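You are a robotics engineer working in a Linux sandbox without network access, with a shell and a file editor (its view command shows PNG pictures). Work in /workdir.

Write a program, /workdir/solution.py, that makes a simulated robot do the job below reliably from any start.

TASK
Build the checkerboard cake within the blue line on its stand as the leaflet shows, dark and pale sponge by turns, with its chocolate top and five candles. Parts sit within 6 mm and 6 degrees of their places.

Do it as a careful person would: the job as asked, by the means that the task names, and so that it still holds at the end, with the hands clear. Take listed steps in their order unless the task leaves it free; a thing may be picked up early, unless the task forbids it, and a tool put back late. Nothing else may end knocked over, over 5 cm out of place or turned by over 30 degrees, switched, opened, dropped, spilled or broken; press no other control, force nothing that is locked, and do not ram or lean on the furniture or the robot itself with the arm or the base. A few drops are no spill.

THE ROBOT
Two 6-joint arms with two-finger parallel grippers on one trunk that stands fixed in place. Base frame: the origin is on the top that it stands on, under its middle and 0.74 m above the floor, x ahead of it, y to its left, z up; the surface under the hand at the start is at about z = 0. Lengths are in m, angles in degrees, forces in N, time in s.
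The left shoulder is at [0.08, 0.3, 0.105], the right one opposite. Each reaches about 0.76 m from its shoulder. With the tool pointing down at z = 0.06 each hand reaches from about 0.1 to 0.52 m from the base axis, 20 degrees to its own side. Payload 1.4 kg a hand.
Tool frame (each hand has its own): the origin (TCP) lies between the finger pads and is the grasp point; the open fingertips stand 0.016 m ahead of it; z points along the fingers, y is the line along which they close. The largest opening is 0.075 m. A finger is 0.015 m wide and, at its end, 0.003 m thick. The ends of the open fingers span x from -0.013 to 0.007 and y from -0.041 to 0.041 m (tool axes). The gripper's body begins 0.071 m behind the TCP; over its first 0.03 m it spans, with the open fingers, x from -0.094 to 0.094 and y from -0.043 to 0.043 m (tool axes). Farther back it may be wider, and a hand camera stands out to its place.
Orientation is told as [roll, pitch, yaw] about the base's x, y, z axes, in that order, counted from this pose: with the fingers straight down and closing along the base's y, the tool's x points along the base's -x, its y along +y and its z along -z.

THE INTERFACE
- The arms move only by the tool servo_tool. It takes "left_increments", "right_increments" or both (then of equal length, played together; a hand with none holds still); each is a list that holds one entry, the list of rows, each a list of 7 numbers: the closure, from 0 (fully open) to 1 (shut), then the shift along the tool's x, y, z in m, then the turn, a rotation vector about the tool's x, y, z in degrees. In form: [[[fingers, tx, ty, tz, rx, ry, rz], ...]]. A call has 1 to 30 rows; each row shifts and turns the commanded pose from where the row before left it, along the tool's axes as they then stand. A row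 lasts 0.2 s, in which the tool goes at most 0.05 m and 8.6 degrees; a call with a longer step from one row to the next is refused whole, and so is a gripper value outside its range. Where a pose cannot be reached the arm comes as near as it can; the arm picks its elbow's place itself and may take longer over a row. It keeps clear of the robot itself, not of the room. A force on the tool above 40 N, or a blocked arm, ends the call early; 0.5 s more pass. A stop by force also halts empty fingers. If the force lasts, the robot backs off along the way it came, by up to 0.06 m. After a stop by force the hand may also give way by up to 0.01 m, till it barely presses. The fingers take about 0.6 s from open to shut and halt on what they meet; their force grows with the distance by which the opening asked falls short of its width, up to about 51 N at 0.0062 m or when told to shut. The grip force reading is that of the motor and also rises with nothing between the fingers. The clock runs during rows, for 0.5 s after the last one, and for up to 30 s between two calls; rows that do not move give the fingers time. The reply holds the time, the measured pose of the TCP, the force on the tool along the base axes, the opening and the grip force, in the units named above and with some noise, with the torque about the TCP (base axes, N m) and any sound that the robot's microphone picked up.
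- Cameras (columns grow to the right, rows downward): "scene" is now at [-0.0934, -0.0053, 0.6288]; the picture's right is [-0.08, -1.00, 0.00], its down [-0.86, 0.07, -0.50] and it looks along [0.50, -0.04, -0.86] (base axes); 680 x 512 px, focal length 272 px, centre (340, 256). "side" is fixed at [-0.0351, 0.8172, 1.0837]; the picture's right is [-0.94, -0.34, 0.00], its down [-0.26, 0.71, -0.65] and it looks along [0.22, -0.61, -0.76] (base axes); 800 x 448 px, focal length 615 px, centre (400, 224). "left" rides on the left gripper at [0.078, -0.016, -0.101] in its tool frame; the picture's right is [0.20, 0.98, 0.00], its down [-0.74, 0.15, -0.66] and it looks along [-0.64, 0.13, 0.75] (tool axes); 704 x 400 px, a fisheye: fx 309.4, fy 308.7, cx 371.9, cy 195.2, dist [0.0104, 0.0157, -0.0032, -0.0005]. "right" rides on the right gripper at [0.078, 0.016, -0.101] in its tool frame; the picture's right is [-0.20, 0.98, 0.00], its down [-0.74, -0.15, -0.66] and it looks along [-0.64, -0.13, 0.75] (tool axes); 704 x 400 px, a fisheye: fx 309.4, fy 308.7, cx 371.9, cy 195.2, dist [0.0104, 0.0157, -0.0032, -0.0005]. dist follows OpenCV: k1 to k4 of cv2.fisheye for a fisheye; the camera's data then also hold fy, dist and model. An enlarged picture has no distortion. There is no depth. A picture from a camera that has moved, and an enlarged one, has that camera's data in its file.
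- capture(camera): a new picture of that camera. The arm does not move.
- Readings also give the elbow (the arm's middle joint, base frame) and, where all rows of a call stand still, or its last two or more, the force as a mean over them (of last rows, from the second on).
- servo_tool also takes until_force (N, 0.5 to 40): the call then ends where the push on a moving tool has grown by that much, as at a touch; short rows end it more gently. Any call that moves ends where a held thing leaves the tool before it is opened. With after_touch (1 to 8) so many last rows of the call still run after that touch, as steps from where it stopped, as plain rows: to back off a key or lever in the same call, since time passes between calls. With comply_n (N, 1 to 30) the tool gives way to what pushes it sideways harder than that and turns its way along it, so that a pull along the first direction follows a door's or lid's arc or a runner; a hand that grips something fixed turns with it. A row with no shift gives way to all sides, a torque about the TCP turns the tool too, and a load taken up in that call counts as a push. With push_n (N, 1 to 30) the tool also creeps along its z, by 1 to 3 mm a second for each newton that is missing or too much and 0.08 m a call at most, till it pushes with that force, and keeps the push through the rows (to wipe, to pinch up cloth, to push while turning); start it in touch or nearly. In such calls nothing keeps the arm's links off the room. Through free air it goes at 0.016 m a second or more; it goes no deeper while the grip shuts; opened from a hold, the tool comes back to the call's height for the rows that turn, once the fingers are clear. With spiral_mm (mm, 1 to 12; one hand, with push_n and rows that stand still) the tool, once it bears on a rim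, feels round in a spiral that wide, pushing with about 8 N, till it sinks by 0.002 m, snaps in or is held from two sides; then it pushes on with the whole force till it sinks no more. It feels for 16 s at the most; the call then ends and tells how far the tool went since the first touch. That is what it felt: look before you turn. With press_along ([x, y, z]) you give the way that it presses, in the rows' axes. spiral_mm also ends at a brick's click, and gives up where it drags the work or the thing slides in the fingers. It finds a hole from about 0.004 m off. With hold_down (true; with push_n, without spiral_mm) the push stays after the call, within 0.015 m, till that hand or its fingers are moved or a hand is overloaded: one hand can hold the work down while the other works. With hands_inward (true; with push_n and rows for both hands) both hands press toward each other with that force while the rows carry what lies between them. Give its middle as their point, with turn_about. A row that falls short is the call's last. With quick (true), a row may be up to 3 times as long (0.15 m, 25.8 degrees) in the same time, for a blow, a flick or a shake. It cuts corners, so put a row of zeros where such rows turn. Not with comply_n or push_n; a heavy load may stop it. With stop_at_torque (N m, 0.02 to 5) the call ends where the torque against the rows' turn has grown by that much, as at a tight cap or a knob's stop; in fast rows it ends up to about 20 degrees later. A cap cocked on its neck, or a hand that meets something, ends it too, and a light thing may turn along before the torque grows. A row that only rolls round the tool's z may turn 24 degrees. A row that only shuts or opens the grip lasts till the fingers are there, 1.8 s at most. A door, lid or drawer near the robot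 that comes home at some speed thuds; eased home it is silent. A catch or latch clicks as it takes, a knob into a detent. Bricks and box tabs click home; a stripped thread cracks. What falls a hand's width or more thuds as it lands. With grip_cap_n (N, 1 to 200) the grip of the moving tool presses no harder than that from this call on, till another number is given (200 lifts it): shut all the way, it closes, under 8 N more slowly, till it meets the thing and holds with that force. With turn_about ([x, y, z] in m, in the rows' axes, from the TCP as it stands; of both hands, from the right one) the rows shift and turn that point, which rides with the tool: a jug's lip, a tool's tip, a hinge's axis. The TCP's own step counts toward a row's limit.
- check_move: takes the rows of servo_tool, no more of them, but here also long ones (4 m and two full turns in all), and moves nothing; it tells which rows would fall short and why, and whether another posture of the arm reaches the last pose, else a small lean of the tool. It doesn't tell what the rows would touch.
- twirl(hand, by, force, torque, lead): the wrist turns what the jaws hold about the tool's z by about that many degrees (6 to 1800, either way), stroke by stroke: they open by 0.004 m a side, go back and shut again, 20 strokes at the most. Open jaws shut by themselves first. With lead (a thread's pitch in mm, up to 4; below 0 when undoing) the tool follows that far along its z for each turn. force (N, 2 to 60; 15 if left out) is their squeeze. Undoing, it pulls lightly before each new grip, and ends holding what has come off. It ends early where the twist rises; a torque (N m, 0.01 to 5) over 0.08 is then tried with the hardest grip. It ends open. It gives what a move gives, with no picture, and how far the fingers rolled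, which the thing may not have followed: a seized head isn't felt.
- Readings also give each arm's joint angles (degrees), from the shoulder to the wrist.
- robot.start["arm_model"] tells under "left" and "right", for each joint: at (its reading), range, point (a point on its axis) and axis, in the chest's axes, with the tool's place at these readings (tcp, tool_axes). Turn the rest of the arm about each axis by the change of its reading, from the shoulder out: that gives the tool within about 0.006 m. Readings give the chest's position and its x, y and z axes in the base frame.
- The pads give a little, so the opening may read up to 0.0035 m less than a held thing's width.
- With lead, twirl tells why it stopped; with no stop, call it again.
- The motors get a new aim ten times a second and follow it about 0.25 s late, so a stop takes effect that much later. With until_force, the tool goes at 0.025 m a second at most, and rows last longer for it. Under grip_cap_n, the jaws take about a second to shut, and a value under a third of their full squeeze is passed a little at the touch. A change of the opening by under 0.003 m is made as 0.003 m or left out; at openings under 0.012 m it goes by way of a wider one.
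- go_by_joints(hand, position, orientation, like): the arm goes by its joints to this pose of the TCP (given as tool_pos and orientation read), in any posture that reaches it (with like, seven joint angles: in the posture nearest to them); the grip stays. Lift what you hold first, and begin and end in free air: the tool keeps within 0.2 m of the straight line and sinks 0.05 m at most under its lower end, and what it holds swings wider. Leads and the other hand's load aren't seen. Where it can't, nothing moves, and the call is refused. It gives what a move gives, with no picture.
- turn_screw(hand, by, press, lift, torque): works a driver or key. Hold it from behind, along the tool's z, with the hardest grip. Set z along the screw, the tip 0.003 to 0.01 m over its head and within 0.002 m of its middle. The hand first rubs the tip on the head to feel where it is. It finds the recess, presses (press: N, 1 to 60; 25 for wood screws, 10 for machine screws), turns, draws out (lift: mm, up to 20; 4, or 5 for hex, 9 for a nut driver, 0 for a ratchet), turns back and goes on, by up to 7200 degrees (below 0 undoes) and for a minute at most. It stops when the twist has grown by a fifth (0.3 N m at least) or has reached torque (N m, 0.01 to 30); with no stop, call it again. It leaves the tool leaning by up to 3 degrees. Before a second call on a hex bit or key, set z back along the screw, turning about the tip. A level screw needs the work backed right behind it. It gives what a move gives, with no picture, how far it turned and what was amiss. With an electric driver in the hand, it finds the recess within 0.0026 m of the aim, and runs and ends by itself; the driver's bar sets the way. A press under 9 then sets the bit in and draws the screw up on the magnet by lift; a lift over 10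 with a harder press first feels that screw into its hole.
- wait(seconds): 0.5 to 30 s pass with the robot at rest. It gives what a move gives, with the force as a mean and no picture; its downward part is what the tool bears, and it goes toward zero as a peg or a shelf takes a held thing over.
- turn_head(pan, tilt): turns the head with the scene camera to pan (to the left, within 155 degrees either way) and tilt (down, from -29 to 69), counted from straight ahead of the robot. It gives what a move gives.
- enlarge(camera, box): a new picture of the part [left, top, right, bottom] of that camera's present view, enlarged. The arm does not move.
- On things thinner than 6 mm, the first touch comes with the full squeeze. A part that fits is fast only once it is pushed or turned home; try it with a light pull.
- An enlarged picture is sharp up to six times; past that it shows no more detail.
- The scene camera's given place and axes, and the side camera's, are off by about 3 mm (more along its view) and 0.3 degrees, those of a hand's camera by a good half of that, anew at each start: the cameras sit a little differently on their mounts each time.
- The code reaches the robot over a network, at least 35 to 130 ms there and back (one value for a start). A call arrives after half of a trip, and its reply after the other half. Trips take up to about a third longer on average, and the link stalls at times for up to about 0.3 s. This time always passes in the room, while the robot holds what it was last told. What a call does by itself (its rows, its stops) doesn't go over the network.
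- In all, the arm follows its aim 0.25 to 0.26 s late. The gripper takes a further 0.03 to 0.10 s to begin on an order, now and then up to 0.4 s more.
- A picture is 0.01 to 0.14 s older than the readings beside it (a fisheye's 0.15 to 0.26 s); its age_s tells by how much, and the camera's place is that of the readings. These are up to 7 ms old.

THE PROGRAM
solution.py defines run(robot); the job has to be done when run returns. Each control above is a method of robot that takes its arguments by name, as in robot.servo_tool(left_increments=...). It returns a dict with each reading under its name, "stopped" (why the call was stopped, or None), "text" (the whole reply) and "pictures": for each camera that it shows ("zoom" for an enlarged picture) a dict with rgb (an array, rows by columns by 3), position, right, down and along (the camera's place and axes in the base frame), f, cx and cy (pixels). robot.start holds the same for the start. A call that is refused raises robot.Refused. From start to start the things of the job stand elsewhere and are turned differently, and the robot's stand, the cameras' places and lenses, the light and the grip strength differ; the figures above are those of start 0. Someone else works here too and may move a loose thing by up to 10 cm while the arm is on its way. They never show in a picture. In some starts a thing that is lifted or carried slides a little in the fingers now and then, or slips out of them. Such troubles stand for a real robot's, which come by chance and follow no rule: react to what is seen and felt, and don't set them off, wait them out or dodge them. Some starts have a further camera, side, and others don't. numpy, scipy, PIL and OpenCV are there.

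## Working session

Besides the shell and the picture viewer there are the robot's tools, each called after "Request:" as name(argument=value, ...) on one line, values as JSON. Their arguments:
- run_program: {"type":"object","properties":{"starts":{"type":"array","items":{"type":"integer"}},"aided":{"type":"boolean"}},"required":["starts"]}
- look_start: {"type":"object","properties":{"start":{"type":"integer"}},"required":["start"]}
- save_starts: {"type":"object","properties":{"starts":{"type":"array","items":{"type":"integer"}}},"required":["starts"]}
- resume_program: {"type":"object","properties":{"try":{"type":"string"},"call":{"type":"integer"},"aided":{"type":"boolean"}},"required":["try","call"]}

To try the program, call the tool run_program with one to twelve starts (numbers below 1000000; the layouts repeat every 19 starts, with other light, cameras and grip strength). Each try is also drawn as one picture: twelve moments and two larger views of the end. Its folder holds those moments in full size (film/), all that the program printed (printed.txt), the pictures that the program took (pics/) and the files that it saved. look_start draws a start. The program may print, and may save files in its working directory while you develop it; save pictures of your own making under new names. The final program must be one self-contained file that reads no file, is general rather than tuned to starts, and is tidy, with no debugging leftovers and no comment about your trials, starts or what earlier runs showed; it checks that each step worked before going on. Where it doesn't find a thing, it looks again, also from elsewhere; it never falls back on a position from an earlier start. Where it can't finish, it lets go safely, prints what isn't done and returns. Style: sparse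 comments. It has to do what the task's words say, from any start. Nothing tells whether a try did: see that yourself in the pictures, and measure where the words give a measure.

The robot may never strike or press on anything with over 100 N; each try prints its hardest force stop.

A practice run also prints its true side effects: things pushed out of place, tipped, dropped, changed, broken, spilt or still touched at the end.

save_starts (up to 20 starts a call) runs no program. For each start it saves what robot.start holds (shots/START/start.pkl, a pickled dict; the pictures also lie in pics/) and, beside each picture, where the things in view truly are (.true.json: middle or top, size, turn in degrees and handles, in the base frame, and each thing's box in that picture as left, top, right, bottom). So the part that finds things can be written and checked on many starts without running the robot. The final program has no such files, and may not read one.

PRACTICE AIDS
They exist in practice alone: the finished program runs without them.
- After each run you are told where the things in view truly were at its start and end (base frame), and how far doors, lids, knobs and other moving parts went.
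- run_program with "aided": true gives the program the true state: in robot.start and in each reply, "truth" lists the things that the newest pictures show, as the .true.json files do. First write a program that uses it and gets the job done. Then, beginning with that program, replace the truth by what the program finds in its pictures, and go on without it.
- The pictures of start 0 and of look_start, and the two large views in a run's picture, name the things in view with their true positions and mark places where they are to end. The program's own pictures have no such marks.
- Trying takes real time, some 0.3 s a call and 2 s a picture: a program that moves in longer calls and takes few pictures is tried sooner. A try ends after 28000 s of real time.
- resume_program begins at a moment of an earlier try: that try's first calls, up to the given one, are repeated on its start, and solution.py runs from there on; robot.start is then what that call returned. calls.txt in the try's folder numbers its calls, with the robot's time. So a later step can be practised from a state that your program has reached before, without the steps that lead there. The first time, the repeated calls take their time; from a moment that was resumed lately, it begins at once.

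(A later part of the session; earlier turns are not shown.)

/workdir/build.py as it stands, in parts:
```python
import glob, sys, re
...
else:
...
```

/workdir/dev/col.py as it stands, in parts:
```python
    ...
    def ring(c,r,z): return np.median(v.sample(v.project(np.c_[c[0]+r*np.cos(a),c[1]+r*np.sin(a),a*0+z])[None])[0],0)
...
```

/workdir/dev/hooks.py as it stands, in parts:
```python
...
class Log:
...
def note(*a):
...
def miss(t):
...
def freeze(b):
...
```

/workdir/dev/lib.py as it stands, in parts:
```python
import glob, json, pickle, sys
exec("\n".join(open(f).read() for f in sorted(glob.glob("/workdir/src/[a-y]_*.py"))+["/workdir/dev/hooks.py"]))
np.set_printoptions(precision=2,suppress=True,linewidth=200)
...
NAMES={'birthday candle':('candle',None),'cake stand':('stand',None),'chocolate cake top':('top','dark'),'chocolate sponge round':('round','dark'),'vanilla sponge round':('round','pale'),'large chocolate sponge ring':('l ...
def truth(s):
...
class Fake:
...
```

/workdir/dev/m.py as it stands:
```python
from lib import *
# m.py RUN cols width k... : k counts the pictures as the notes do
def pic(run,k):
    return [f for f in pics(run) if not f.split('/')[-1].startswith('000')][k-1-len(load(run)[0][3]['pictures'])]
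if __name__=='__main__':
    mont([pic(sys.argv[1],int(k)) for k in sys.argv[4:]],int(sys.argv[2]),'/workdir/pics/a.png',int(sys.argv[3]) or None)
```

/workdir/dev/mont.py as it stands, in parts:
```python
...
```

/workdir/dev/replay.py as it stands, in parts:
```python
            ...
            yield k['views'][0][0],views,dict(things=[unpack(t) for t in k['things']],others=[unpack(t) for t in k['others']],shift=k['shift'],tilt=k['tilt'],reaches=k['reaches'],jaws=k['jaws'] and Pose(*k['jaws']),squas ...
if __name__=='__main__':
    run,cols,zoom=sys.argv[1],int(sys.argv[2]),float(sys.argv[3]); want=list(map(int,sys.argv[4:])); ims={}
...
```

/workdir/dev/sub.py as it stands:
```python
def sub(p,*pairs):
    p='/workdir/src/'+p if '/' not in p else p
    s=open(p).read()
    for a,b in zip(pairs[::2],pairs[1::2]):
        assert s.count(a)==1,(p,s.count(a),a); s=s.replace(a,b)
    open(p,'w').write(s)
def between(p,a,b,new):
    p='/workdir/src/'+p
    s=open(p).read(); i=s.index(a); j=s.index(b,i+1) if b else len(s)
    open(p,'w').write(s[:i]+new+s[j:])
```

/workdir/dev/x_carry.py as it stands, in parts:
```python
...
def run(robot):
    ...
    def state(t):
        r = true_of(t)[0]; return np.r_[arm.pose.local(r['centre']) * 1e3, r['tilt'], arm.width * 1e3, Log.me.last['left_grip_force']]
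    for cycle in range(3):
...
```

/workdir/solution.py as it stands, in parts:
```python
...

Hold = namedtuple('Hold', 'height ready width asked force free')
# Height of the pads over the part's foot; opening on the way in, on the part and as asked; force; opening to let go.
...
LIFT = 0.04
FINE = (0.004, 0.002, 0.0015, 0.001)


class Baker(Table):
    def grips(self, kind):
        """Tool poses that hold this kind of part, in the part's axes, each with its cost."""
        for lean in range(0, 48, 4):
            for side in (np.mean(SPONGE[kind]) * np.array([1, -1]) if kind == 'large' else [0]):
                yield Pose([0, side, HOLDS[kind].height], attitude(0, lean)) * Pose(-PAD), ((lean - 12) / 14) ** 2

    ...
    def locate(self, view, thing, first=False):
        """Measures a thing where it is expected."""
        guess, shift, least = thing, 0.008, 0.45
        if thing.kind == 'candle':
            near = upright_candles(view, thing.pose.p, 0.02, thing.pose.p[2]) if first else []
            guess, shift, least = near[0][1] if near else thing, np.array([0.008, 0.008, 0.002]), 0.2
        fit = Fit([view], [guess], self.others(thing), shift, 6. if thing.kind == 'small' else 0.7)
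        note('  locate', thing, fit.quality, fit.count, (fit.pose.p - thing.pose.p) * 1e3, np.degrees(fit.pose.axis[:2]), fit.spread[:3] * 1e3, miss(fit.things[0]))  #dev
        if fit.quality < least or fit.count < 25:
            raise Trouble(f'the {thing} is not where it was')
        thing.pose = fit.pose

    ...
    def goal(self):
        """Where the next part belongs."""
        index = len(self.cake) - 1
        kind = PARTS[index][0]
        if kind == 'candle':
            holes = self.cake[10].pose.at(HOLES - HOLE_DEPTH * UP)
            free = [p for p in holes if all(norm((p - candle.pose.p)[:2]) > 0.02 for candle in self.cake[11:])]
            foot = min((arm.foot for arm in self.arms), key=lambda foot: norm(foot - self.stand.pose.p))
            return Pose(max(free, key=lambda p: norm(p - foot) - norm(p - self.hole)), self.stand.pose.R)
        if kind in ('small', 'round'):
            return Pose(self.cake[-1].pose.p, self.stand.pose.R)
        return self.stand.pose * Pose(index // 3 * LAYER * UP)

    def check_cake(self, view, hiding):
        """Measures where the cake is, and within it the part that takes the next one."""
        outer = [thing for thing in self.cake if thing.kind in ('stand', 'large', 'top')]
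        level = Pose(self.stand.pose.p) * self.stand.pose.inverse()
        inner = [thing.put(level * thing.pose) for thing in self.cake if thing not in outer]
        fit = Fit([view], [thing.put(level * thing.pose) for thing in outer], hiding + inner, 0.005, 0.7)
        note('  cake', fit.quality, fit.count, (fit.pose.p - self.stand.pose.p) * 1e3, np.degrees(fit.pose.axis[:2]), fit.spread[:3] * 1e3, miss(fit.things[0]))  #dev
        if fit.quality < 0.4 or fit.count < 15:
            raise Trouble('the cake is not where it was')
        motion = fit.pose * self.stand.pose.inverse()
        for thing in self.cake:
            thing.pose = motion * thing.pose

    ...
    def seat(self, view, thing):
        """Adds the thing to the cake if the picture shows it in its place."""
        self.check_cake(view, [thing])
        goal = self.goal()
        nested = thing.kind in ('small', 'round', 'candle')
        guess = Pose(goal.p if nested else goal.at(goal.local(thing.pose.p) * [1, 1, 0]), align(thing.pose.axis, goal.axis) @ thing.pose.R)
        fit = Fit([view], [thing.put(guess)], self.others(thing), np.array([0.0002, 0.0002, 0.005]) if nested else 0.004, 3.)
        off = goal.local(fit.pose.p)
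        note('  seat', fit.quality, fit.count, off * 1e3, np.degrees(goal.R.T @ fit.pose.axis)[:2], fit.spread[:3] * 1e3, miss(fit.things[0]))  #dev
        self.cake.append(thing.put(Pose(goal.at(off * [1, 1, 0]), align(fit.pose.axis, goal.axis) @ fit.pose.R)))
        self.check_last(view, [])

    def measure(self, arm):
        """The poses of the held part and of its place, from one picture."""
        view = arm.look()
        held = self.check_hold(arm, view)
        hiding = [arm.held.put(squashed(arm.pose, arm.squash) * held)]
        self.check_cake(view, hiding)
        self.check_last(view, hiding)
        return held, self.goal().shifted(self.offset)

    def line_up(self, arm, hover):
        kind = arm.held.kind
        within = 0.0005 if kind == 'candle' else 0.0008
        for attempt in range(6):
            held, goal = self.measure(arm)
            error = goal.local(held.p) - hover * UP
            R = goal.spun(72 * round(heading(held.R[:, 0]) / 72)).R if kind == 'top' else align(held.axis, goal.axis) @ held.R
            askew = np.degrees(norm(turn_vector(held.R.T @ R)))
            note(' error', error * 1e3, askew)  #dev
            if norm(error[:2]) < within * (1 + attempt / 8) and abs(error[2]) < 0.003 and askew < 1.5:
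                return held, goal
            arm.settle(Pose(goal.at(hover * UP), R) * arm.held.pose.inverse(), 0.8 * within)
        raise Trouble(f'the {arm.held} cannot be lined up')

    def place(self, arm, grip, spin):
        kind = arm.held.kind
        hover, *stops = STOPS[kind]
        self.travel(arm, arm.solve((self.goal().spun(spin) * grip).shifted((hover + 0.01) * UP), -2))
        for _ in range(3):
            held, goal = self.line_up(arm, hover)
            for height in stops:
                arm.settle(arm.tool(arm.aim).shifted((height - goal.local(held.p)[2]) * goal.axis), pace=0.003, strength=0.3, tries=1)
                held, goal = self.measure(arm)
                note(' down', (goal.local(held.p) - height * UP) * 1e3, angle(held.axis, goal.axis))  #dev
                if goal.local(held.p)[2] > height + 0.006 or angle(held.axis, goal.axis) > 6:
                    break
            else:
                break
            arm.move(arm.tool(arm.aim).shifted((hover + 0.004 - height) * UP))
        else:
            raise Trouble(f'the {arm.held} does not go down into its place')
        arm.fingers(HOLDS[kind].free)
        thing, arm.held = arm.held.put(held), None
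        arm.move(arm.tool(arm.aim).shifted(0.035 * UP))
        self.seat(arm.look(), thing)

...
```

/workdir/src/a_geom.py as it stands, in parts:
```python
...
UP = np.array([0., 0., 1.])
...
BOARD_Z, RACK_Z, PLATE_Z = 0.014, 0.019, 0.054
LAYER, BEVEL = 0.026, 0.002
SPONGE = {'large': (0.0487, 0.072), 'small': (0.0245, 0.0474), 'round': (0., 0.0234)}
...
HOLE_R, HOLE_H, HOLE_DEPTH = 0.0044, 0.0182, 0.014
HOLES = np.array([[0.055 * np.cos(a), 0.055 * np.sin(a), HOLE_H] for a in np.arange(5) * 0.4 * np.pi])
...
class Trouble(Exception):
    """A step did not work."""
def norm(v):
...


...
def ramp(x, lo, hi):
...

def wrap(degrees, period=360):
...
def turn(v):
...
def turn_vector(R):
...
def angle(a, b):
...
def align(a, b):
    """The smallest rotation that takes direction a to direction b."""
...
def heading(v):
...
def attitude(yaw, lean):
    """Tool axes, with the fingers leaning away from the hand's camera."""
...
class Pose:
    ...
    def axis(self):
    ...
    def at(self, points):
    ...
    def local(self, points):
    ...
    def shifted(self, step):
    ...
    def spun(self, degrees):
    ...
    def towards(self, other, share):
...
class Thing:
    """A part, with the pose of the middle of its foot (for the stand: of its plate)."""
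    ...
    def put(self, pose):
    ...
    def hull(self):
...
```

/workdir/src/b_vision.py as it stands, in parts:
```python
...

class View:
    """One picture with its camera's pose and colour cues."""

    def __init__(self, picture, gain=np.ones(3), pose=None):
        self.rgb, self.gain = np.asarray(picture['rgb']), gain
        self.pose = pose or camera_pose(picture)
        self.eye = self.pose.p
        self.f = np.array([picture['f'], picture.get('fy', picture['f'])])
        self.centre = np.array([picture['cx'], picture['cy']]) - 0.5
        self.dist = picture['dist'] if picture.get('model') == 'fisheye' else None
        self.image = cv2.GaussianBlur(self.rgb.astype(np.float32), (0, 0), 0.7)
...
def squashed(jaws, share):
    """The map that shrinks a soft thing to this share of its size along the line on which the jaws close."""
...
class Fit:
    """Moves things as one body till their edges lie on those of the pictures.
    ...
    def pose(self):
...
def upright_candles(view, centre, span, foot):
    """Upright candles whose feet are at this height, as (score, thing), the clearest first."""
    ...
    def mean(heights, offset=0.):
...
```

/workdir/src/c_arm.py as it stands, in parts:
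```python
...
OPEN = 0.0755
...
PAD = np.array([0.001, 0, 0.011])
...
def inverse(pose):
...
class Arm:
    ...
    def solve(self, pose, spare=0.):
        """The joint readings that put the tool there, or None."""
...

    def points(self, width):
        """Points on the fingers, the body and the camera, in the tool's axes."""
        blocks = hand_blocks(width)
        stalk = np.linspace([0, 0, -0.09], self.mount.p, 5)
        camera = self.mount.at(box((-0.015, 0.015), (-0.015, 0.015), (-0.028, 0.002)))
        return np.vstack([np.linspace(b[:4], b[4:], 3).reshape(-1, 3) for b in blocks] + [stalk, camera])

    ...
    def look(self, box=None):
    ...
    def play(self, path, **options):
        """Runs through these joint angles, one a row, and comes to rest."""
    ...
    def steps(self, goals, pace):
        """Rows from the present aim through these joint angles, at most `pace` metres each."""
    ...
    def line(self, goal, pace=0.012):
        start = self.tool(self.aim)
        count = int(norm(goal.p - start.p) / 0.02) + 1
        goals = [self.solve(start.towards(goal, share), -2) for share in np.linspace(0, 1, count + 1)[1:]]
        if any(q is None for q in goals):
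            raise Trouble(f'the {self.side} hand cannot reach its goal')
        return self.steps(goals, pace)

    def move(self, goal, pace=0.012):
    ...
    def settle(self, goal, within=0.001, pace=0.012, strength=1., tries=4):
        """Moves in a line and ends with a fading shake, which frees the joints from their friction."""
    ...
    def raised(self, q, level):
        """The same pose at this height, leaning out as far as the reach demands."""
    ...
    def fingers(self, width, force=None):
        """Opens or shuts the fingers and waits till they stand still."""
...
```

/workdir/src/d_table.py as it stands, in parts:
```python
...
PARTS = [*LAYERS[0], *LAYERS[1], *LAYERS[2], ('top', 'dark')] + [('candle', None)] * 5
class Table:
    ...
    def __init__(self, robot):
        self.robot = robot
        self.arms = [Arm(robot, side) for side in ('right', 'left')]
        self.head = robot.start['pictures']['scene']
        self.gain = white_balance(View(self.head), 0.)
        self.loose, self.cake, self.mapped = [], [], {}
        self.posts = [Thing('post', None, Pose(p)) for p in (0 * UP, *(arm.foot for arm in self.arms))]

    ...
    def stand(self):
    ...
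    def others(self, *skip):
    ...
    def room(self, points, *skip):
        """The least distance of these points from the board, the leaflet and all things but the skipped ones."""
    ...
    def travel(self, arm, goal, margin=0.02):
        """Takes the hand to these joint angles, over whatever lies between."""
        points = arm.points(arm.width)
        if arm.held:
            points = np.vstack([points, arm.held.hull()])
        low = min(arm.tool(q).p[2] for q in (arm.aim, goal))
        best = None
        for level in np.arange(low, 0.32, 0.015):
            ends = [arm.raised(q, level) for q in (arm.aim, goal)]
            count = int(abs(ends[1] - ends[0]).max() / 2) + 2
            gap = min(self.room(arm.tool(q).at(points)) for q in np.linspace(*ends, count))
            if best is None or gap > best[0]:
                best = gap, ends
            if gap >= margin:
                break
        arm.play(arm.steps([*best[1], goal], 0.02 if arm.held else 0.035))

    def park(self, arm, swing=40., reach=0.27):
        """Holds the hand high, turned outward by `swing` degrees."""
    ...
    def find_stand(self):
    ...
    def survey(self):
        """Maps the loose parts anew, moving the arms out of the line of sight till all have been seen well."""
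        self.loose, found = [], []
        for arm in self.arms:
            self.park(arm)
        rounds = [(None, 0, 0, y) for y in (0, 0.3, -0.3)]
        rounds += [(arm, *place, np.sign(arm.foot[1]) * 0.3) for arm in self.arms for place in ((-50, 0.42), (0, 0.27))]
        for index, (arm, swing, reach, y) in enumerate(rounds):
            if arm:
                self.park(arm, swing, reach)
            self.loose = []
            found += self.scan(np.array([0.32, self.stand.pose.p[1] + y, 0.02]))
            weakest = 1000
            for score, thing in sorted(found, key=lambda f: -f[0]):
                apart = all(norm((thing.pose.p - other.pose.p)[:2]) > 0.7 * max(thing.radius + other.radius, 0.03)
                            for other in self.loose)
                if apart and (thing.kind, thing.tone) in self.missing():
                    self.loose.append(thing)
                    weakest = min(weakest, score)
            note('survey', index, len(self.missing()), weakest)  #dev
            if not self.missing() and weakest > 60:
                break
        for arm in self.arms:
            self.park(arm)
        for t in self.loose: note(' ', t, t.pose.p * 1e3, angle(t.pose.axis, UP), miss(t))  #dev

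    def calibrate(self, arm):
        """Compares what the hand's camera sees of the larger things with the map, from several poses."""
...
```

```bash
cd /workdir/dev && cat > ../src/e_baker.py <<'EOF'
# ---------------------------------------------------------------- the job

Hold = namedtuple('Hold', 'height ready width asked force free')
# Height of the pads over the part's foot; opening on the way in, on the part and as asked; force; opening to let go.
# Large rings are taken by the wall, small ones from inside, and rounds by their upper half, which stays above the ring.
HOLDS = {'large': Hold(0.0085, 0.043, 0.0233, 0., 9., 0.033), 'small': Hold(0.0105, 0.012, 0.030, 0.035, 200., 0.018),
         'round': Hold(0.018, 0.066, 0.0468, 0., 5., 0.053), 'top': Hold(0.0115, 0.058, 0.0388, 0., 9., 0.048),
         'candle': Hold(0.048, 0.03, 0.0078, 0., 8., 0.02)}
# Heights over a part's place: where it is lined up, then the stops on its way down. It is let go at the last.
STOPS = {'large': (0.009, -0.001), 'small': (0.034, 0.014, 0.), 'round': (0.034, 0.016), 'top': (0.009, -0.001),
         'candle': (0.021, 0.004, 0.001)}
LIFT = 0.04
SPINS = np.arange(-180, 180, 12)
Plan = namedtuple('Plan', 'cost arm thing grip')


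class Baker(Table):
    """Plans the grips and moves the parts."""

    def grips(self, kind):
        """Tool poses that hold this kind of part, in the part's axes, each with its cost."""
        for lean in range(0, 48, 4):
            for side in (np.mean(SPONGE[kind]) * np.array([1, -1]) if kind == 'large' else [0]):
                yield Pose([0, side, HOLDS[kind].height], attitude(0, lean)) * Pose(-PAD), ((lean - 12) / 14) ** 2

    def approach(self, arm, thing, pose, grip, spins, width):
        """The easiest spin of the grip about the thing at this pose, as (cost, grip), or None."""
        options, points = [], arm.points(max(width, HOLDS[thing.kind].width))
        for spin in spins:
            tool = pose.spun(spin) * grip
            if abs(wrap(heading(tool.axis - tool.R[:, 0]) - heading(pose.p - arm.foot))) < 110:
                joints = [arm.solve(tool, 3), arm.solve(tool.shifted(LIFT * pose.axis), 1.5)]
                if joints[0] is not None and joints[1] is not None:
                    options.append((((joints[0][4:] / [25, 60]) ** 2).sum() + ramp(joints[0][2], 60, 30), tool))
        best = None
        for cost, tool in sorted(options, key=lambda option: option[0]):
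            if best and cost > best[0]:
                break
            cost += 8 * ramp(self.room(tool.shifted(0.01 * UP).at(points), thing), 0.011, 0.002) ** 2
            if (not best or cost < best[0]) and self.room(tool.at(points), thing) > 0.001:
                best = cost, pose.inverse() * tool
        return best

    def arrival(self, arm, thing, grip, goal):
        """The easiest way to stand at the goal with the thing in this grip, as (cost, grip), or None."""
        spins = np.arange(5) * 72 if thing.kind == 'top' else SPINS
        return self.approach(arm, thing, goal, grip, spins, HOLDS[thing.kind].free)

    def plan(self, thing, goal):
        """The easiest way to bring the thing to this goal in one go."""
        plans = [Plan(np.inf, None, thing, None)]
        for arm in self.arms:
            for grip, cost in self.grips(thing.kind):
                pick = self.approach(arm, thing, thing.pose, grip, SPINS, HOLDS[thing.kind].ready)
                place = pick and self.arrival(arm, thing, pick[1], goal)
                if place:
                    plans.append(Plan(cost + pick[0] + place[0] + (not arm.sightings), arm, thing, pick[1]))
        return min(plans, key=lambda plan: plan.cost)

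    def free_spots(self, thing):
        """Places on the board where parts have lain and where this one would fit now, the nearest first."""
        spots = [Pose(p) for p in sorted(self.spots, key=lambda p: norm(p - thing.pose.p))]
        return [spot for spot in spots if all(norm((spot.p - other.pose.p)[:2]) > thing.radius + other.radius + 0.012
                                              for other in self.others(thing))]

    def route(self, thing, goal):
        """The easiest way to the goal, as (cost, plan, the spot where the thing is put down on the way, or None)."""
        direct = self.plan(thing, goal)
        routes = [(direct.cost, direct, None)]
        for spot in self.free_spots(thing) if direct.cost > 5 else []:
            first = self.plan(thing, spot)
            if first.arm:
                pose, thing.pose = thing.pose, spot
                routes.append((first.cost + self.plan(thing, goal).cost + 3, first, spot))
                thing.pose = pose
        return min(routes, key=lambda route: route[0])

    def locate(self, view, thing, first=False):
        """Measures a thing where it is expected."""
        guess, shift, least = thing, 0.008, 0.45
        if thing.kind == 'candle':
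            near = upright_candles(view, thing.pose.p, 0.02, thing.pose.p[2]) if first else []
            guess, shift, least = near[0][1] if near else thing, np.array([0.008, 0.008, 0.002]), 0.2
        fit = Fit([view], [guess], self.others(thing), shift, 6. if thing.kind == 'small' else 0.7)
        note('  locate', thing, fit.quality, fit.count, (fit.pose.p - thing.pose.p) * 1e3, np.degrees(fit.pose.axis[:2]), fit.spread[:3] * 1e3, miss(fit.things[0]))  #dev
        if fit.quality < least or fit.count < 25:
            raise Trouble(f'the {thing} is not where it was')
        thing.pose = fit.pose

    def check_hold(self, arm, view):
        """Measures how the thing sits in the fingers, in which it may have slid or swung."""
        kind = arm.held.kind
        jaws = arm.pose if kind in ('large', 'round') else None
        good = 0.35 if kind == 'candle' else 0.75

        def attempt(change, shift, tilt):
            held = arm.held.put(arm.pose * Pose(PAD) * change * Pose(-PAD) * arm.held.pose)
            return Fit([view], [held], self.others(), shift, tilt, jaws=jaws, squash=arm.squash)

        fit = attempt(Pose(0 * UP), 0.002, 2. if kind in ('round', 'candle') else 4.)
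        if fit.quality < good or norm(fit.pose.p - arm.pose.at(arm.held.pose.p)) > 0.002:
            sag = -0.005 * arm.pose.R[2]
            droop = np.array([np.sign(arm.held.pose.p[1]), 0, 0] if kind == 'large' else [0, 1, 0])
            angles = (0, 10, 25, 45, 70, 90) if kind == 'large' else (0, 12, -12, 30, -30)
            fits = [attempt(Pose(sag, turn(np.radians(a) * droop)), 0.004, 8.) for a in angles]
            note('  slid?', fit.quality, fit.count, [(round(f.quality, 2), int(f.count)) for f in fits])  #dev
            fit = max([fit, *fits], key=lambda fit: fit.quality * fit.count)
        note('  held', fit.quality, fit.count, (arm.pose.local(fit.pose.p) - arm.held.pose.p) * 1e3, np.degrees(fit.pose.axis[:2]), fit.spread[:3] * 1e3, arm.width * 1e3, fit.squash, miss(fit.things[0]))  #dev
        if fit.quality < 0.5 * good or fit.count < 15:
            raise Trouble(f'the {arm.held} is not seen in the hand')
        arm.held.pose, arm.squash = arm.pose.inverse() * fit.pose, fit.squash
        return fit.pose

    def holding(self, arm):
        hold = HOLDS[arm.held.kind]
        return 0.027 < arm.width < 0.0335 if hold.asked else 0.6 * hold.width < arm.width < hold.width + 0.004

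    def pick(self, arm, thing, grip):
        hold = HOLDS[thing.kind]
        for other in self.arms:
            if other is not arm:
                self.park(other)
        if not arm.sightings:
            self.calibrate(arm)
        arm.closure = 1 - hold.ready / OPEN
        self.travel(arm, arm.reach((thing.pose * grip).shifted(LIFT * thing.pose.axis)))
        for height in (0.026, 0):
            self.locate(arm.look(), thing, height > 0)
            arm.settle((thing.pose * grip).shifted(height * thing.pose.axis), 0.0012 + height / 20)
        self.locate(arm.look(), thing)
        if norm(arm.pose.p - thing.pose.at(grip.p)) > 0.005:
            raise Trouble(f'the fingers are not around the {thing}')
        arm.fingers(hold.asked, hold.force)
        note('  gripped', arm.width * 1e3, Log.me.last[arm.side + '_grip_force'])  #dev
        self.loose.remove(thing)
        arm.held = thing.put(arm.pose.inverse() * thing.pose)
        arm.squash = min(arm.width / hold.width, 0.92) if thing.kind in ('large', 'round') else 1.
        if not self.holding(arm):
            raise Trouble(f'the fingers missed the {thing}')
        arm.move(arm.tool(arm.aim).shifted(0.03 * thing.pose.axis))
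        self.check_hold(arm, arm.look())
        slid = arm.held.pose.at(hold.height * UP) - grip.local(hold.height * UP)
        if norm(slid) > 0.008:
            raise Trouble(f'the {thing} has slid in the fingers')
        # The jaws centre what they hold, which shows where they are as the camera sees them.
        skew = 0.6 * np.clip(slid, -0.003, 0.003) * [0, 1, 0]
        arm.skew, arm.held.pose = arm.skew + skew, arm.held.pose.shifted(-skew)
        note('  skew', arm.skew * 1e3, 'slid', slid * 1e3)  #dev

    def release(self, arm):
        """Lets go, backs off and returns the thing at the pose where it was left."""
        thing = arm.held.put(arm.pose * arm.held.pose)
        arm.fingers(HOLDS[thing.kind].free)
        arm.held = None
        arm.play(arm.steps([arm.raised(arm.aim, arm.pose.p[2] + h) for h in (0.018, 0.035)], 0.012))
        return thing

    def set_down(self, arm, spots):
        """Puts the held thing on the first of these spots that the hand can reach, as level as it can."""
        grip = arm.held.pose.inverse()
        tilt = align(UP, (arm.pose * arm.held.pose).axis)
        for share in (0, 0.3, 0.6, 1):
            for spot in spots:
                thing = arm.held.put(Pose(spot.p, turn(share * turn_vector(tilt))))
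                goal = thing.pose.shifted((spot.p[2] - thing.hull()[:, 2].min()) * UP)
                way = self.arrival(arm, arm.held, grip, goal.shifted(0.003 * UP))
                if way:
                    self.travel(arm, arm.reach((goal * way[1]).shifted(0.03 * UP)))
                    thing = arm.held.put(self.check_hold(arm, arm.look()))
                    arm.settle(arm.pose.shifted((spot.p[2] - thing.hull()[:, 2].min()) * UP), pace=0.004, strength=0.3, tries=1)
                    thing = self.release(arm)
                    self.loose.append(thing.put(Pose(np.r_[thing.pose.p[:2], spot.p[2]], align(thing.pose.axis, UP) @ thing.pose.R)))
                    return
        raise Trouble(f'there is no place to put the {arm.held} down')

    def goal(self):
        """Where the next part belongs."""
        index = len(self.cake) - 1
        kind = PARTS[index][0]
        if kind == 'candle':
            return Pose(self.cake[10].pose.at(HOLES[self.holes[index - 10]] - HOLE_DEPTH * UP), self.stand.pose.R)
        if kind in ('small', 'round'):
            return Pose(self.cake[-1].pose.p, self.stand.pose.R)
        return self.stand.pose * Pose(index // 3 * LAYER * UP)

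    def check_cake(self, view, hiding):
        """Measures where the cake is."""
        outer = [thing for thing in self.cake if thing.kind in ('stand', 'large', 'top')]
        level = Pose(self.stand.pose.p) * self.stand.pose.inverse()
        inner = [thing.put(level * thing.pose) for thing in self.cake if thing not in outer]
        fit = Fit([view], [thing.put(level * thing.pose) for thing in outer], hiding + inner, 0.005, 0.7)
        note('  cake', fit.quality, fit.count, (fit.pose.p - self.stand.pose.p) * 1e3, np.degrees(fit.pose.axis[:2]), fit.spread[:3] * 1e3, miss(fit.things[0]))  #dev
        if fit.quality < 0.4 or fit.count < 15:
            raise Trouble('the cake is not where it was')
        motion = fit.pose * self.stand.pose.inverse()
        for thing in self.cake:
            thing.pose = motion * thing.pose

    def check_last(self, view, hiding):
        """Measures where the part that takes the next one lies within the cake."""
        last = self.cake[:11][-1]
        if last.kind in ('large', 'small', 'top'):
            fit = Fit([view], [last], hiding + self.others(last), np.array([0.002, 0.002, 1e-5]), 0.01, FINE)
            note('  last', fit.quality, fit.count, (fit.pose.p - last.pose.p) * 1e3, 'rel', self.stand.pose.local(fit.pose.p) * 1e3, heading(fit.pose.R[:, 0]), fit.spread[:3] * 1e3, miss(fit.things[0]))  #dev
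            if fit.quality > 0.4:
                last.pose = fit.pose

    def seat(self, view, thing):
        """Adds the thing to the cake if the picture shows it in its place."""
        goal = self.goal()
        nested = thing.kind in ('small', 'round', 'candle')
        guess = Pose(goal.p, align(thing.pose.axis, goal.axis) @ thing.pose.R)
        self.check_cake(view, [thing.put(guess)])
        goal = self.goal()
        fit = Fit([view], [thing.put(Pose(goal.p, guess.R))], self.others(thing), np.array([0.0002, 0.0002, 0.005]) if nested else 0.004, 3.)
        off = goal.local(fit.pose.p)
        note('  seat', fit.quality, fit.count, off * 1e3, np.degrees(goal.R.T @ fit.pose.axis)[:2], fit.spread[:3] * 1e3, miss(fit.things[0]))  #dev
        self.cake.append(thing.put(Pose(goal.at(off * [1, 1, 0]), align(fit.pose.axis, goal.axis) @ fit.pose.R)))
        self.check_last(view, [])
        if thing.kind == 'top':
            foot = min((arm.foot for arm in self.arms), key=lambda foot: norm(foot - goal.p))
            self.holes = np.argsort(-norm(fit.pose.at(HOLES) - foot))

    def measure(self, arm):
        """The poses of the held part and of its place, from one picture."""
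        view = arm.look()
        held = self.check_hold(arm, view)
        hiding = [arm.held.put(squashed(arm.pose, arm.squash) * held)]
        self.check_cake(view, hiding)
        self.check_last(view, hiding)
        return held, self.goal().shifted(self.offset)

    def line_up(self, arm, hover):
        kind = arm.held.kind
        within = 0.0005 if kind == 'candle' else 0.0008
        for attempt in range(7):
            held, goal = self.measure(arm)
            error = goal.local(held.p) - hover * UP
            R = goal.spun(72 * round(heading(held.R[:, 0]) / 72)).R if kind == 'top' else align(held.axis, goal.axis) @ held.R
            askew = np.degrees(norm(turn_vector(held.R.T @ R)))
            note(' error', error * 1e3, askew)  #dev
            if norm(error[:2]) < within * (1 + attempt / 8) and abs(error[2]) < 0.003 and askew < 1.5:
                return held, goal
            arm.settle(Pose(goal.at(hover * UP), R) * arm.held.pose.inverse(), 0.8 * within)
        raise Trouble(f'the {arm.held} cannot be lined up')

    def place(self, arm):
        hover, *stops = STOPS[arm.held.kind]
        goal = self.goal()
        way = self.arrival(arm, arm.held, arm.held.pose.inverse(), goal.shifted((max(stops[-1], 0) + 0.003) * UP))
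        if not way:
            raise Trouble(f'the {arm.held} cannot be put in its place as it is held')
        self.travel(arm, arm.reach((goal * way[1]).shifted((hover + 0.018) * UP)))
        for _ in range(3):
            held, goal = self.line_up(arm, hover)
            for height in stops:
                arm.settle(arm.tool(arm.aim).shifted((height - goal.local(held.p)[2]) * goal.axis), pace=0.003, strength=0.3, tries=1)
                held, goal = self.measure(arm)
                note(' down', (goal.local(held.p) - height * UP) * 1e3, angle(held.axis, goal.axis))  #dev
                if goal.local(held.p)[2] > height + 0.006 or angle(held.axis, goal.axis) > 6:
                    break
            else:
                thing = self.release(arm)
                return self.seat(arm.look(), thing)
            arm.move(arm.tool(arm.aim).shifted((hover + 0.004 - height) * UP))
        raise Trouble(f'the {arm.held} does not go down into its place')

    def add(self):
        """Fetches the next part and puts it in its place, or on a spot from where it can be put there."""
        kind, tone = PARTS[len(self.cake) - 1]
        goal = self.goal().shifted(max(STOPS[kind][-1], 0) * UP)
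        routes = [self.route(thing, goal) for thing in self.loose if (thing.kind, thing.tone) == (kind, tone)]
        cost, plan, spot = min(routes, key=lambda route: route[0], default=(np.inf, None, None))
        if cost == np.inf:
            raise Trouble(f'no {Thing(kind, tone, goal)} is within reach')
        note('PLAN', plan.thing, plan.arm.side, cost, 'lean', angle(plan.grip.axis, -UP), spot and spot.p)  #dev
        self.pick(plan.arm, plan.thing, plan.grip)
        if spot:
            self.set_down(plan.arm, [spot])
        else:
            self.place(plan.arm)

    def recover(self):
        """Frees the hands and maps the table anew."""
        for arm in self.arms:
            if arm.held and self.holding(arm):
                self.set_down(arm, self.free_spots(arm.held.put(arm.pose * arm.held.pose)))
            elif arm.held:
                self.release(arm)
            arm.play(arm.steps([arm.raised(arm.aim, arm.pose.p[2] + h) for h in (0.02, 0.04)], 0.012))
        self.survey()
EOF
cat > /tmp/e4.py <<'EOF'
import sys; sys.path.insert(0,'/workdir/dev')
from sub import *
sub('b_vision.py',"\n\nclass View:","\n\nFINE = (0.004, 0.002, 0.0015, 0.001)\n\n\nclass View:")
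sub('c_arm.py','''    def points(self, width):''','''    def reach(self, pose):
        q = self.solve(pose, -2)
        if q is None:
            raise Trouble(f'the {self.side} hand cannot reach its goal')
        return q

    def points(self, width):''','''        goals = [self.solve(start.towards(goal, share), -2) for share in np.linspace(0, 1, count + 1)[1:]]
        if any(q is None for q in goals):
            raise Trouble(f'the {self.side} hand cannot reach its goal')
        return self.steps(goals, pace)''','''        return self.steps([self.reach(start.towards(goal, share)) for share in np.linspace(0, 1, count + 1)[1:]], pace)''')
sub('d_table.py',"self.loose, self.cake, self.mapped = [], [], {}","self.loose, self.cake, self.spots = [], [], []",
"            if gap >= margin:","            if gap >= margin + 0.015 * bool(arm.held):",
"""        for t in self.loose: note(' ', t,""","""        self.spots = self.spots or [thing.pose.p for thing in self.loose if abs(thing.pose.p[2] - BOARD_Z) < 1e-6]
        for t in self.loose: note(' ', t,""")
EOF
python3 /tmp/e4.py
cat > x_layer.py <<'EOF'
@guarded
def run(robot):
    robot = Log(robot)
    b = Baker(robot)
    b.find_stand(); b.survey()
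    test = b.stand.pose.p[1] < -.15
    offs = {2: [0, 2, 0], 3: [2, 0, 0], 5: [-3, 0, 0], 6: [0, -3, 0], 8: [0, 4, 0], 9: [-4, 0, 0]}
    bad = 0
    while len(b.cake) < 16 and bad < 5:
        b.offset = np.array(offs.pop(len(b.cake), [0, 0, 0])) * 1e-3 * test
        freeze(b)
        try: b.add()
        except Trouble as e:
            note('TROUBLE', e); print(e); bad += 1
            b.recover()
    for a in b.arms: b.park(a)
EOF
cat > t3.py <<'EOF'
from lib import *
import time
def world(s):
    b=Baker(Fake(s))
    for t in truth(s):
        k,tone=NAMES[t['name']]; p=np.r_[t['centre'][:2],t['centre'][2]-{'stand': -.02, 'top': .012, 'candle': .035}.get(k, .013)]
        (b.cake if k=='stand' else b.loose).append(Thing(k,tone,Pose(p,turn(np.array([0,-np.radians(t['tilt']),0])))))
    b.spots=[t.pose.p for t in b.loose if abs(t.pose.p[2]-BOARD_Z)<1e-4]
    return b
if __name__=='__main__':
  for s in map(int,sys.argv[1:]):
    b=world(s); out=[]; t0=time.time()
    while len(b.cake)<16 and len(out)<20:
        kind,tone=PARTS[len(b.cake)-1]
        g=b.goal(); goal=g.shifted(max(STOPS[kind][-1],0)*UP)
        cost,plan,spot=min((b.route(t,goal) for t in b.loose if (t.kind,t.tone)==(kind,tone)),key=lambda r:r[0]); thing=plan.thing
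        if plan.arm: plan.arm.sightings=[1]; out.append('%s%s%.1f/%.0f%s'%(kind[0],plan.arm.side[0].upper(),cost,angle(plan.grip.axis,-UP),' RELAY'*bool(spot)))
        else: out.append(kind+' NONE')
        if spot: thing.pose=spot; continue
        b.loose.remove(thing); b.cake.append(thing.put(g))
        if kind=='top': b.holes=np.argsort(-norm(g.at(HOLES)-b.arms[0].foot))
    print(s,' '.join(out),'%.0fs'%(time.time()-t0),flush=True)
EOF
python3 t3.py 0 1 2 7 8 & python3 t3.py 9 12 14 17 18; wait
```

```text
9 lR1.8/20 sR0.0/12 rR0.0/12 lR2.1/28 sR0.0/12 rR0.0/12 lL3.5/32 sR0.1/16 rR0.3/20 tR0.5/20 cR2.0/32 cR1.3/28 cR0.8/24 cR0.8/24 cR0.8/24 5s
0 lL1.6/20 sL0.8/24 rR1.0/12 lL0.9/24 sR0.2/12 rR0.1/16 lL1.2/24 sR0.1/16 rR0.3/20 tR1.2/24 cR2.1/32 cR2.0/32 cR1.3/28 cR1.3/28 cR0.8/24 6s
12 lL1.6/20 sL0.8/24 rR1.0/12 lL0.9/24 sR0.2/12 rR0.5/16 lL1.2/24 sR0.2/16 rR0.3/20 tR1.2/24 cR2.1/32 cR2.0/32 cR1.3/28 cR1.3/28 cR0.8/24 6s
1 lL1.6/20 sL0.8/24 rR1.0/12 lL0.9/24 sR2.4/12 rR0.1/16 lL1.2/24 sR0.1/16 rR0.3/20 tR1.2/24 cR2.1/32 cR2.0/32 cR1.3/28 cR1.3/28 cR0.8/24 6s
14 lR1.0/12 sR0.0/12 rR0.0/12 lR0.1/16 sR0.2/12 rR0.0/12 lR2.4/32 sR0.0/12 rR0.1/16 tR0.3/16 cR1.3/28 cR0.8/24 cR0.8/24 cR1.0/24 cR1.0/24 5s
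2 lR1.0/12 sR0.0/12 rR0.0/12 lR0.1/12 sR0.0/12 rR0.0/12 lR1.9/28 sR0.0/12 rR0.1/16 tR0.3/16 cR1.3/28 cR0.8/24 cR0.9/24 cR1.0/24 cR1.0/24 5s
17 lR1.0/12 sR0.0/12 rR0.0/12 lR0.0/12 sR0.1/12 rR0.1/12 lR1.1/24 sR0.0/12 rR0.1/16 tR0.5/16 cR1.3/28 cR0.8/24 cR0.9/24 cR0.9/24 cR1.0/24 5s
7 lR1.8/20 sR0.0/12 rR0.0/12 lR2.2/28 sR0.2/12 rR0.0/12 lL3.5/32 sR0.3/16 rR0.3/20 tR0.5/20 cR2.0/32 cR1.3/28 cR0.8/24 cR0.8/24 cR0.8/24 5s
18 lL1.3/16 sL0.5/20 rR1.0/12 lL0.5/20 sR0.0/12 rR0.1/16 lL0.9/24 sR0.1/16 rR0.3/20 tR1.1/24 cR2.2/32 cL2.1/32 cR1.3/28 cL1.3/28 cR0.8/24 6s
8 lR1.1/16 sR0.0/12 rR0.0/12 lR0.4/20 sR0.1/12 rR0.0/12 lL4.0/12 RELAY lR0.0/12 sR0.2/12 rR0.2/16 tR0.2/16 cR1.3/28 cR1.3/28 cR0.8/24 cR0.9/24 cR0.9/24 9s
```

```bash
cd /workdir && python3 build.py x_layer
```

```text
x_layer 1219 lines
```

Request:
run_program(starts=[10,15], aided=true)

```text
start 10: the program ran to its end; ended at 529 s after 252 calls; force stops 0; side effects: none; picture: runs/017_start10/film.png
truly, at the start (base frame, m): cake stand middle [0.417, -0.07, 0.034], turned -90.0 degrees; chocolate sponge round middle [0.312, -0.23, 0.027], turned -90.0 degrees; small vanilla sponge ring middle [0.277, -0.455, 0.027], turned -90.0 degrees; large chocolate sponge ring middle [0.454, 0.29, 0.027], turned -90.0 degrees; vanilla sponge round middle [0.382, -0.23, 0.027], turned 1.0 degrees; small chocolate sponge ring middle [0.201, -0.332, 0.025], turned 89.0 degrees; large vanilla sponge ring middle [0.29, 0.29, 0.027], turned -90.0 degrees; chocolate sponge round middle [0.479, -0.252, 0.027], turned -166.0 degrees; small vanilla sponge ring middle [0.292, 0.13, 0.027], turned -90.0 degrees; large chocolate sponge ring middle [0.452, 0.125, 0.027], turned -90.0 degrees; chocolate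 cake top middle [0.442, -0.4, 0.026], turned -90.0 degrees; birthday candle middle [0.244, 0.01, 0.054], turned -90.0 degrees; birthday candle middle [0.244, -0.035, 0.054], turned -90.0 degrees; birthday candle middle [0.244, -0.08, 0.054], turned -90.0 degrees; birthday candle middle [0.244, -0.125, 0.054], turned -90.0 degrees; birthday candle middle [0.244, -0.17, 0.054], turned -90.0 degrees
truly, at the end (base frame, m): cake stand middle [0.417, -0.07, 0.034], turned -90.0 degrees; chocolate sponge round middle [0.413, -0.07, 0.067], turned -76.0 degrees; small vanilla sponge ring middle [0.277, -0.455, 0.027], turned -90.0 degrees; large chocolate sponge ring middle [0.415, -0.071, 0.067], turned -123.0 degrees; vanilla sponge round middle [0.382, -0.23, 0.027], turned 1.0 degrees; small chocolate sponge ring middle [0.201, -0.332, 0.025], turned 89.0 degrees; large vanilla sponge ring middle [0.417, -0.068, 0.093], turned -111.0 degrees; chocolate sponge round middle [0.477, -0.254, 0.027], turned -170.0 degrees; small vanilla sponge ring middle [0.531, -0.209, 0.049], turned -157.0 degrees; large chocolate sponge ring middle [0.452, 0.125, 0.027], turned -90.0 degrees; chocolate cake top middle [0.442, -0.4, 0.026], turned -90.0 degrees; birthday candle middle [0.244, 0.01, 0.054], turned -90.0 degrees; birthday candle middle [0.244, -0.035, 0.054], turned -90.0 degrees; birthday candle middle [0.244, -0.08, 0.054], turned -90.0 degrees; birthday candle middle [0.244, -0.125, 0.054], turned -90.0 degrees; birthday candle middle [0.244, -0.17, 0.054], turned -90.0 degrees
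the cake is not where it was
the pale large ring is not where it was
no pale large ring is within reach
no pale large ring is within reach
no pale large ring is within reach

start 15: the program ran to its end; ended at 658 s after 341 calls; force stops 0; side effects: none; picture: runs/017_start15/film.png
truly, at the start (base frame, m): cake stand middle [0.417, -0.27, 0.034], turned -90.0 degrees; chocolate sponge round middle [0.312, -0.43, 0.027], turned -90.0 degrees; small vanilla sponge ring middle [0.247, -0.65, 0.027], turned -180.0 degrees; large chocolate sponge ring middle [0.454, 0.09, 0.027], turned -90.0 degrees; vanilla sponge round middle [0.397, -0.43, 0.027], turned -90.0 degrees; small chocolate sponge ring middle [0.15, -0.486, 0.013], turned 105.0 degrees; large vanilla sponge ring middle [0.29, 0.09, 0.027], turned -90.0 degrees; chocolate sponge round middle [0.481, -0.452, 0.027], turned -139.0 degrees; small vanilla sponge ring middle [0.292, -0.07, 0.027], turned -90.0 degrees; large chocolate sponge ring middle [0.452, -0.075, 0.027], turned -90.0 degrees; chocolate cake top middle [0.442, -0.6, 0.026], turned -90.0 degrees; birthday candle middle [0.244, -0.19, 0.054], turned -90.0 degrees; birthday candle middle [0.244, -0.235, 0.054], turned -90.0 degrees; birthday candle middle [0.244, -0.28, 0.054], turned -90.0 degrees; birthday candle middle [0.244, -0.325, 0.054], turned -90.0 degrees; birthday candle middle [0.244, -0.37, 0.054], turned -90.0 degrees
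truly, at the end (base frame, m): cake stand middle [0.417, -0.27, 0.034], turned -90.0 degrees; chocolate sponge round middle [0.312, -0.43, 0.027], turned -90.0 degrees; small vanilla sponge ring middle [0.417, -0.269, 0.067], turned -120.0 degrees; large chocolate sponge ring middle [0.417, -0.27, 0.119], turned -126.0 degrees; vanilla sponge round middle [0.418, -0.27, 0.093], turned -100.0 degrees; small chocolate sponge ring middle [0.418, -0.271, 0.093], turned 167.0 degrees; large vanilla sponge ring middle [0.418, -0.271, 0.093], turned -150.0 degrees; chocolate sponge round middle [0.418, -0.269, 0.067], turned -114.0 degrees; small vanilla sponge ring middle [0.292, -0.07, 0.027], turned -90.0 degrees; large chocolate sponge ring middle [0.416, -0.27, 0.067], turned -114.0 degrees; chocolate cake top middle [0.442, -0.6, 0.026], turned -90.0 degrees; birthday candle middle [0.244, -0.19, 0.054], turned -90.0 degrees; birthday candle middle [0.244, -0.235, 0.054], turned -90.0 degrees; birthday candle middle [0.244, -0.28, 0.054], turned -90.0 degrees; birthday candle middle [0.244, -0.325, 0.054], turned -90.0 degrees; birthday candle middle [0.244, -0.37, 0.054], turned -90.0 degrees
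the right hand cannot reach its goal
the cake is not where it was
the dark large ring is not where it was
the dark large ring is not where it was
no dark large ring is within reach
```

```bash
cd /workdir; cat > dev/brief.sh <<'EOF'
#!/bin/bash
# brief.sh RUN : one line per part
for d in /workdir/runs/$1*; do echo "== $d"; sed -E 's/ +/ /g; s/\[ /[/g; s/ \]/]/g' $d/notes.txt | awk '/ error /{n++; next} / down /{ if(n) printf " E%d", n; n=0; $1=$2=$3=""; printf "%s", substr($0,3); next} / seat /{ $1=$2=""; sub(/\] \[[^]]*\] \| /,"] "); sub(/miss.*/,""); printf "%s", $0; next} /slid\?/{printf " slid?"; next} /PLAN/{ if(n) printf " E%d",n; n=0; sub(/PLAN /,""); sub(/ lean.*/,""); printf "\n%s", $0} /TROUBLE|CRASH/{ if(n) printf " E%d",n; n=0; printf "\n  %s", substr($0,1,110)} END{print ""}' | cut -c1-${2:-260}; done
EOF
dev/brief.sh 017
```

```text
== /workdir/runs/017_start10

c10 p8 dark large ring left 1.63 slid? slid? E2 [1.1 -0.1 0.6] 1.95  seat 0.97 148.0 [-0.9 -0.3 0.5] [-0.1 0.5] true [416. -70. 67.] t0 
c44 p22 pale small ring left 0.8 slid? E2 [-0.4 1.2 -1.4] 1.0 slid? [-0.2 1.4 1.] 0.73  seat 0.79 100.64 [0.1 0.4 -0.7] [-0.5 0.5] true [416. -69. 67.] t0 
c68 p31 dark round right 1.01 E2 [-0.6 -0.2 -2.7] 1.24  seat 0.43 26.49 [-0. 0. -0.9] [-0.9 1.9] true [413. -70. 67.] t0 
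c101 p45 pale large ring left 0.71 slid? E3 [0. -0.1 0.8] 0.8
  c130 p54 TROUBLE the cake is not where it was
c154 p61 pale large ring right 1.18
  c156 p62 TROUBLE the pale large ring is not where it was
  c180 p69 TROUBLE no pale large ring is within reach
  c204 p76 TROUBLE no pale large ring is within reach
  c228 p83 TROUBLE no pale large ring is within reach
== /workdir/runs/017_start15

c14 p9 dark large ring right 1.0 slid? E3 [-1.3 -0.2 1.8] 0.41  seat 0.98 164.0 [-1.5 0.1 0.3] [-0.1 0.2] true [416. -270. 67.] t0 
c50 p24 pale small ring right 0.02 E2 [-0.5 -0.9 1.] 0.75 slid? [0.3 -0.9 2.8] 0.2  seat 0.7 94.16 [0.1 0.7 0.8] [-0.2 0.7] true [417. -269. 67.] t0 
c76 p33 dark round right 0.02 slid? E3 [-3. -0.4 1.3] 8.37 slid? slid? E2 [-1.4 0.4 1.6] 5.35  seat 0.47 32.0 [-0.2 0.2 14.2] [-4.2 0.8] true [417. -269. 82.] t29 
c105 p45 pale large ring right 0.02 E2 [0.7 -0.4 2.7] 0.2  seat 0.8 81.48 [1.7 -1.1 -1.] [-0.2 0.1] true [419. -271. 93.] t0 
c126 p53 dark small ring right 0.02 slid? E3 [0.9 -0.2 -0.3] 0.41 slid? [1.2 0.3 4.3] 0.78  seat 0.43 42.9 [-0.1 0. 1.1] [1.4 -3.8] true [416. -271. 93.] t0 
c155 p63 pale round right 0.01 slid? E3 [-3.6 -0.2 2.1] 12.51 slid? E1
  c177 p72 TROUBLE the right hand cannot reach its goal
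c192 p76 pale round right 0.01 E3 [-0.5 -0.1 -0.7] 0.71  seat 1.0 57.0 [-0. -0.1 0.6] [-1.7 -0.3] true [418. -270. 93.] t0 
c214 p85 dark large ring right 1.06 E4 [0.5 -0. 1.3] 0.75
  c241 p95 TROUBLE the cake is not where it was
c265 p102 dark large ring right 0.35
  c267 p103 TROUBLE the dark large ring is not where it was
c291 p110 dark large ring right 0.17
  c293 p111 TROUBLE the dark large ring is not where it was
  c317 p118 TROUBLE no dark large ring is within reach
```

```bash
cd /workdir/dev; grep -E "^c(6[0-9]|9[0-9]|10[01]) " ../runs/017_start10/notes.txt | grep -vE "off|learn" | sed -E 's/ +/ /g' | cut -c1-150 | tail -22; python3 m.py 017_start10 3 600 30 31 35 43 44 45
```

```text
c65 p30 down [-0.2 1.4 1. ] 0.73
c68 p31 cake 0.85 107.79 [-0. -0.5 -0.4] [0.3 0.6] [0.1 0.1 0.1] | true [417. -70. 34.] t0 miss [ 0.6 -7. 2.9]
c68 p31 seat 0.79 100.64 [ 0.1 0.4 -0.7] [-0.5 0.5] [0.2 0.1 0.2] | true [416. -69. 67.] t0 miss [ 0.7 -7.5 2.2]
c68 p31 last 0.92 116.57 [-0.5 0.9 -0. ] rel [-1.5 1. 0. ] -11.6 [0.1 0.1 0. ] | true [416. -69. 67.] t0 miss [ 0.3 -6.7 2.9]
c68 p31 PLAN dark round right 1.01 lean 12.0 None
c91 p41 held 0.98 74.7 [-0.8 0.5 0.6] [0.5 2.1] [1. 0.2 0.8] 38.6 0.84 | true [ 312. -229. 54.] t0 miss [-0.8 -1.4 2.8]
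c91 p41 skew [0. 1.5 0. ] slid [-1.8 2.5 0.1]
c93 p42 held 0.99 75.0 [-0. -0.3 0.1] [-0.2 1.4] [1. 0.2 0.8] 38.6 0.84 | true [416. -76. 121.] t1 miss [-0.1 -1.6 0.7]
c93 p42 cake 0.79 85.36 [-1.2 4.6 -2. ] [1. 0.4] [0.2 0.1 0.2] | true [417. -70. 34.] t0 miss [-0.8 -2.3 1. ]
c93 p42 last 0.66 71.12 [-0.7 -0.4 0. ] rel [-2.2 0.6 0. ] -11.6 [0.1 0.1 0. ] | true [416. -69. 67.] t0 miss [-1.5 -2.5 1. ]
c93 p42 error [ 0.7 -6.7 19.7] 1.58
c95 p43 held 1.0 43.0 [-0.1 0.2 -0.1] [ 0.9 -0. ] [1.2 0.3 1.6] 38.6 0.84 | true [415. -70. 101.] t3 miss [-0.2 -1.4 1.4]
c95 p43 cake 0.76 100.0 [0. 0.1 0.4] [0.9 0.3] [0.1 0.1 0.2] | true [417. -70. 34.] t0 miss [-0.8 -2.2 1.4]
c95 p43 last 0.7 61.82 [ 0.3 0.1 -0. ] rel [-2. 0.7 0. ] -11.6 [0.1 0.1 0. ] | true [416. -69. 67.] t0 miss [-1.2 -2.4 1.4]
c95 p43 error [-0.6 -0.1 0. ] 0.27
c97 p44 held 0.83 33.87 [ 0.5 -0.5 0.3] [1.5 0.5] [1.5 0.3 1.1] 38.6 0.86 | true [414. -70. 81.] t4 miss [ 0.1 -2.2 0.8]
c97 p44 cake 0.85 116.0 [ 0.4 -0.2 0. ] [0.3 0.6] [0.1 0.1 0.1] | true [417. -70. 34.] t0 miss [-0.2 -2.5 1.4]
c97 p44 last 0.82 73.49 [-0.6 -0.6 0. ] rel [-2.6 0.1 0. ] -11.6 [0.1 0.1 0. ] | true [415. -70. 67.] t0 miss [-0.6 -2.1 1.4]
c97 p44 down [-0.6 -0.2 -2.7] 1.24
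c101 p45 cake 0.57 72.97 [-0.5 -0.2 -0.2] [0.1 0.1] [0.2 0.1 0.3] | true [417. -70. 34.] t0 miss [-0.6 -2.5 1.2]
c101 p45 seat 0.43 26.49 [-0. 0. -0.9] [-0.9 1.9] [0.2 0.2 0.5] | true [413. -70. 67.] t0 miss [ 0.6 -2. 0.2]
c101 p45 PLAN pale large ring left 0.71 lean 20.0 None
```

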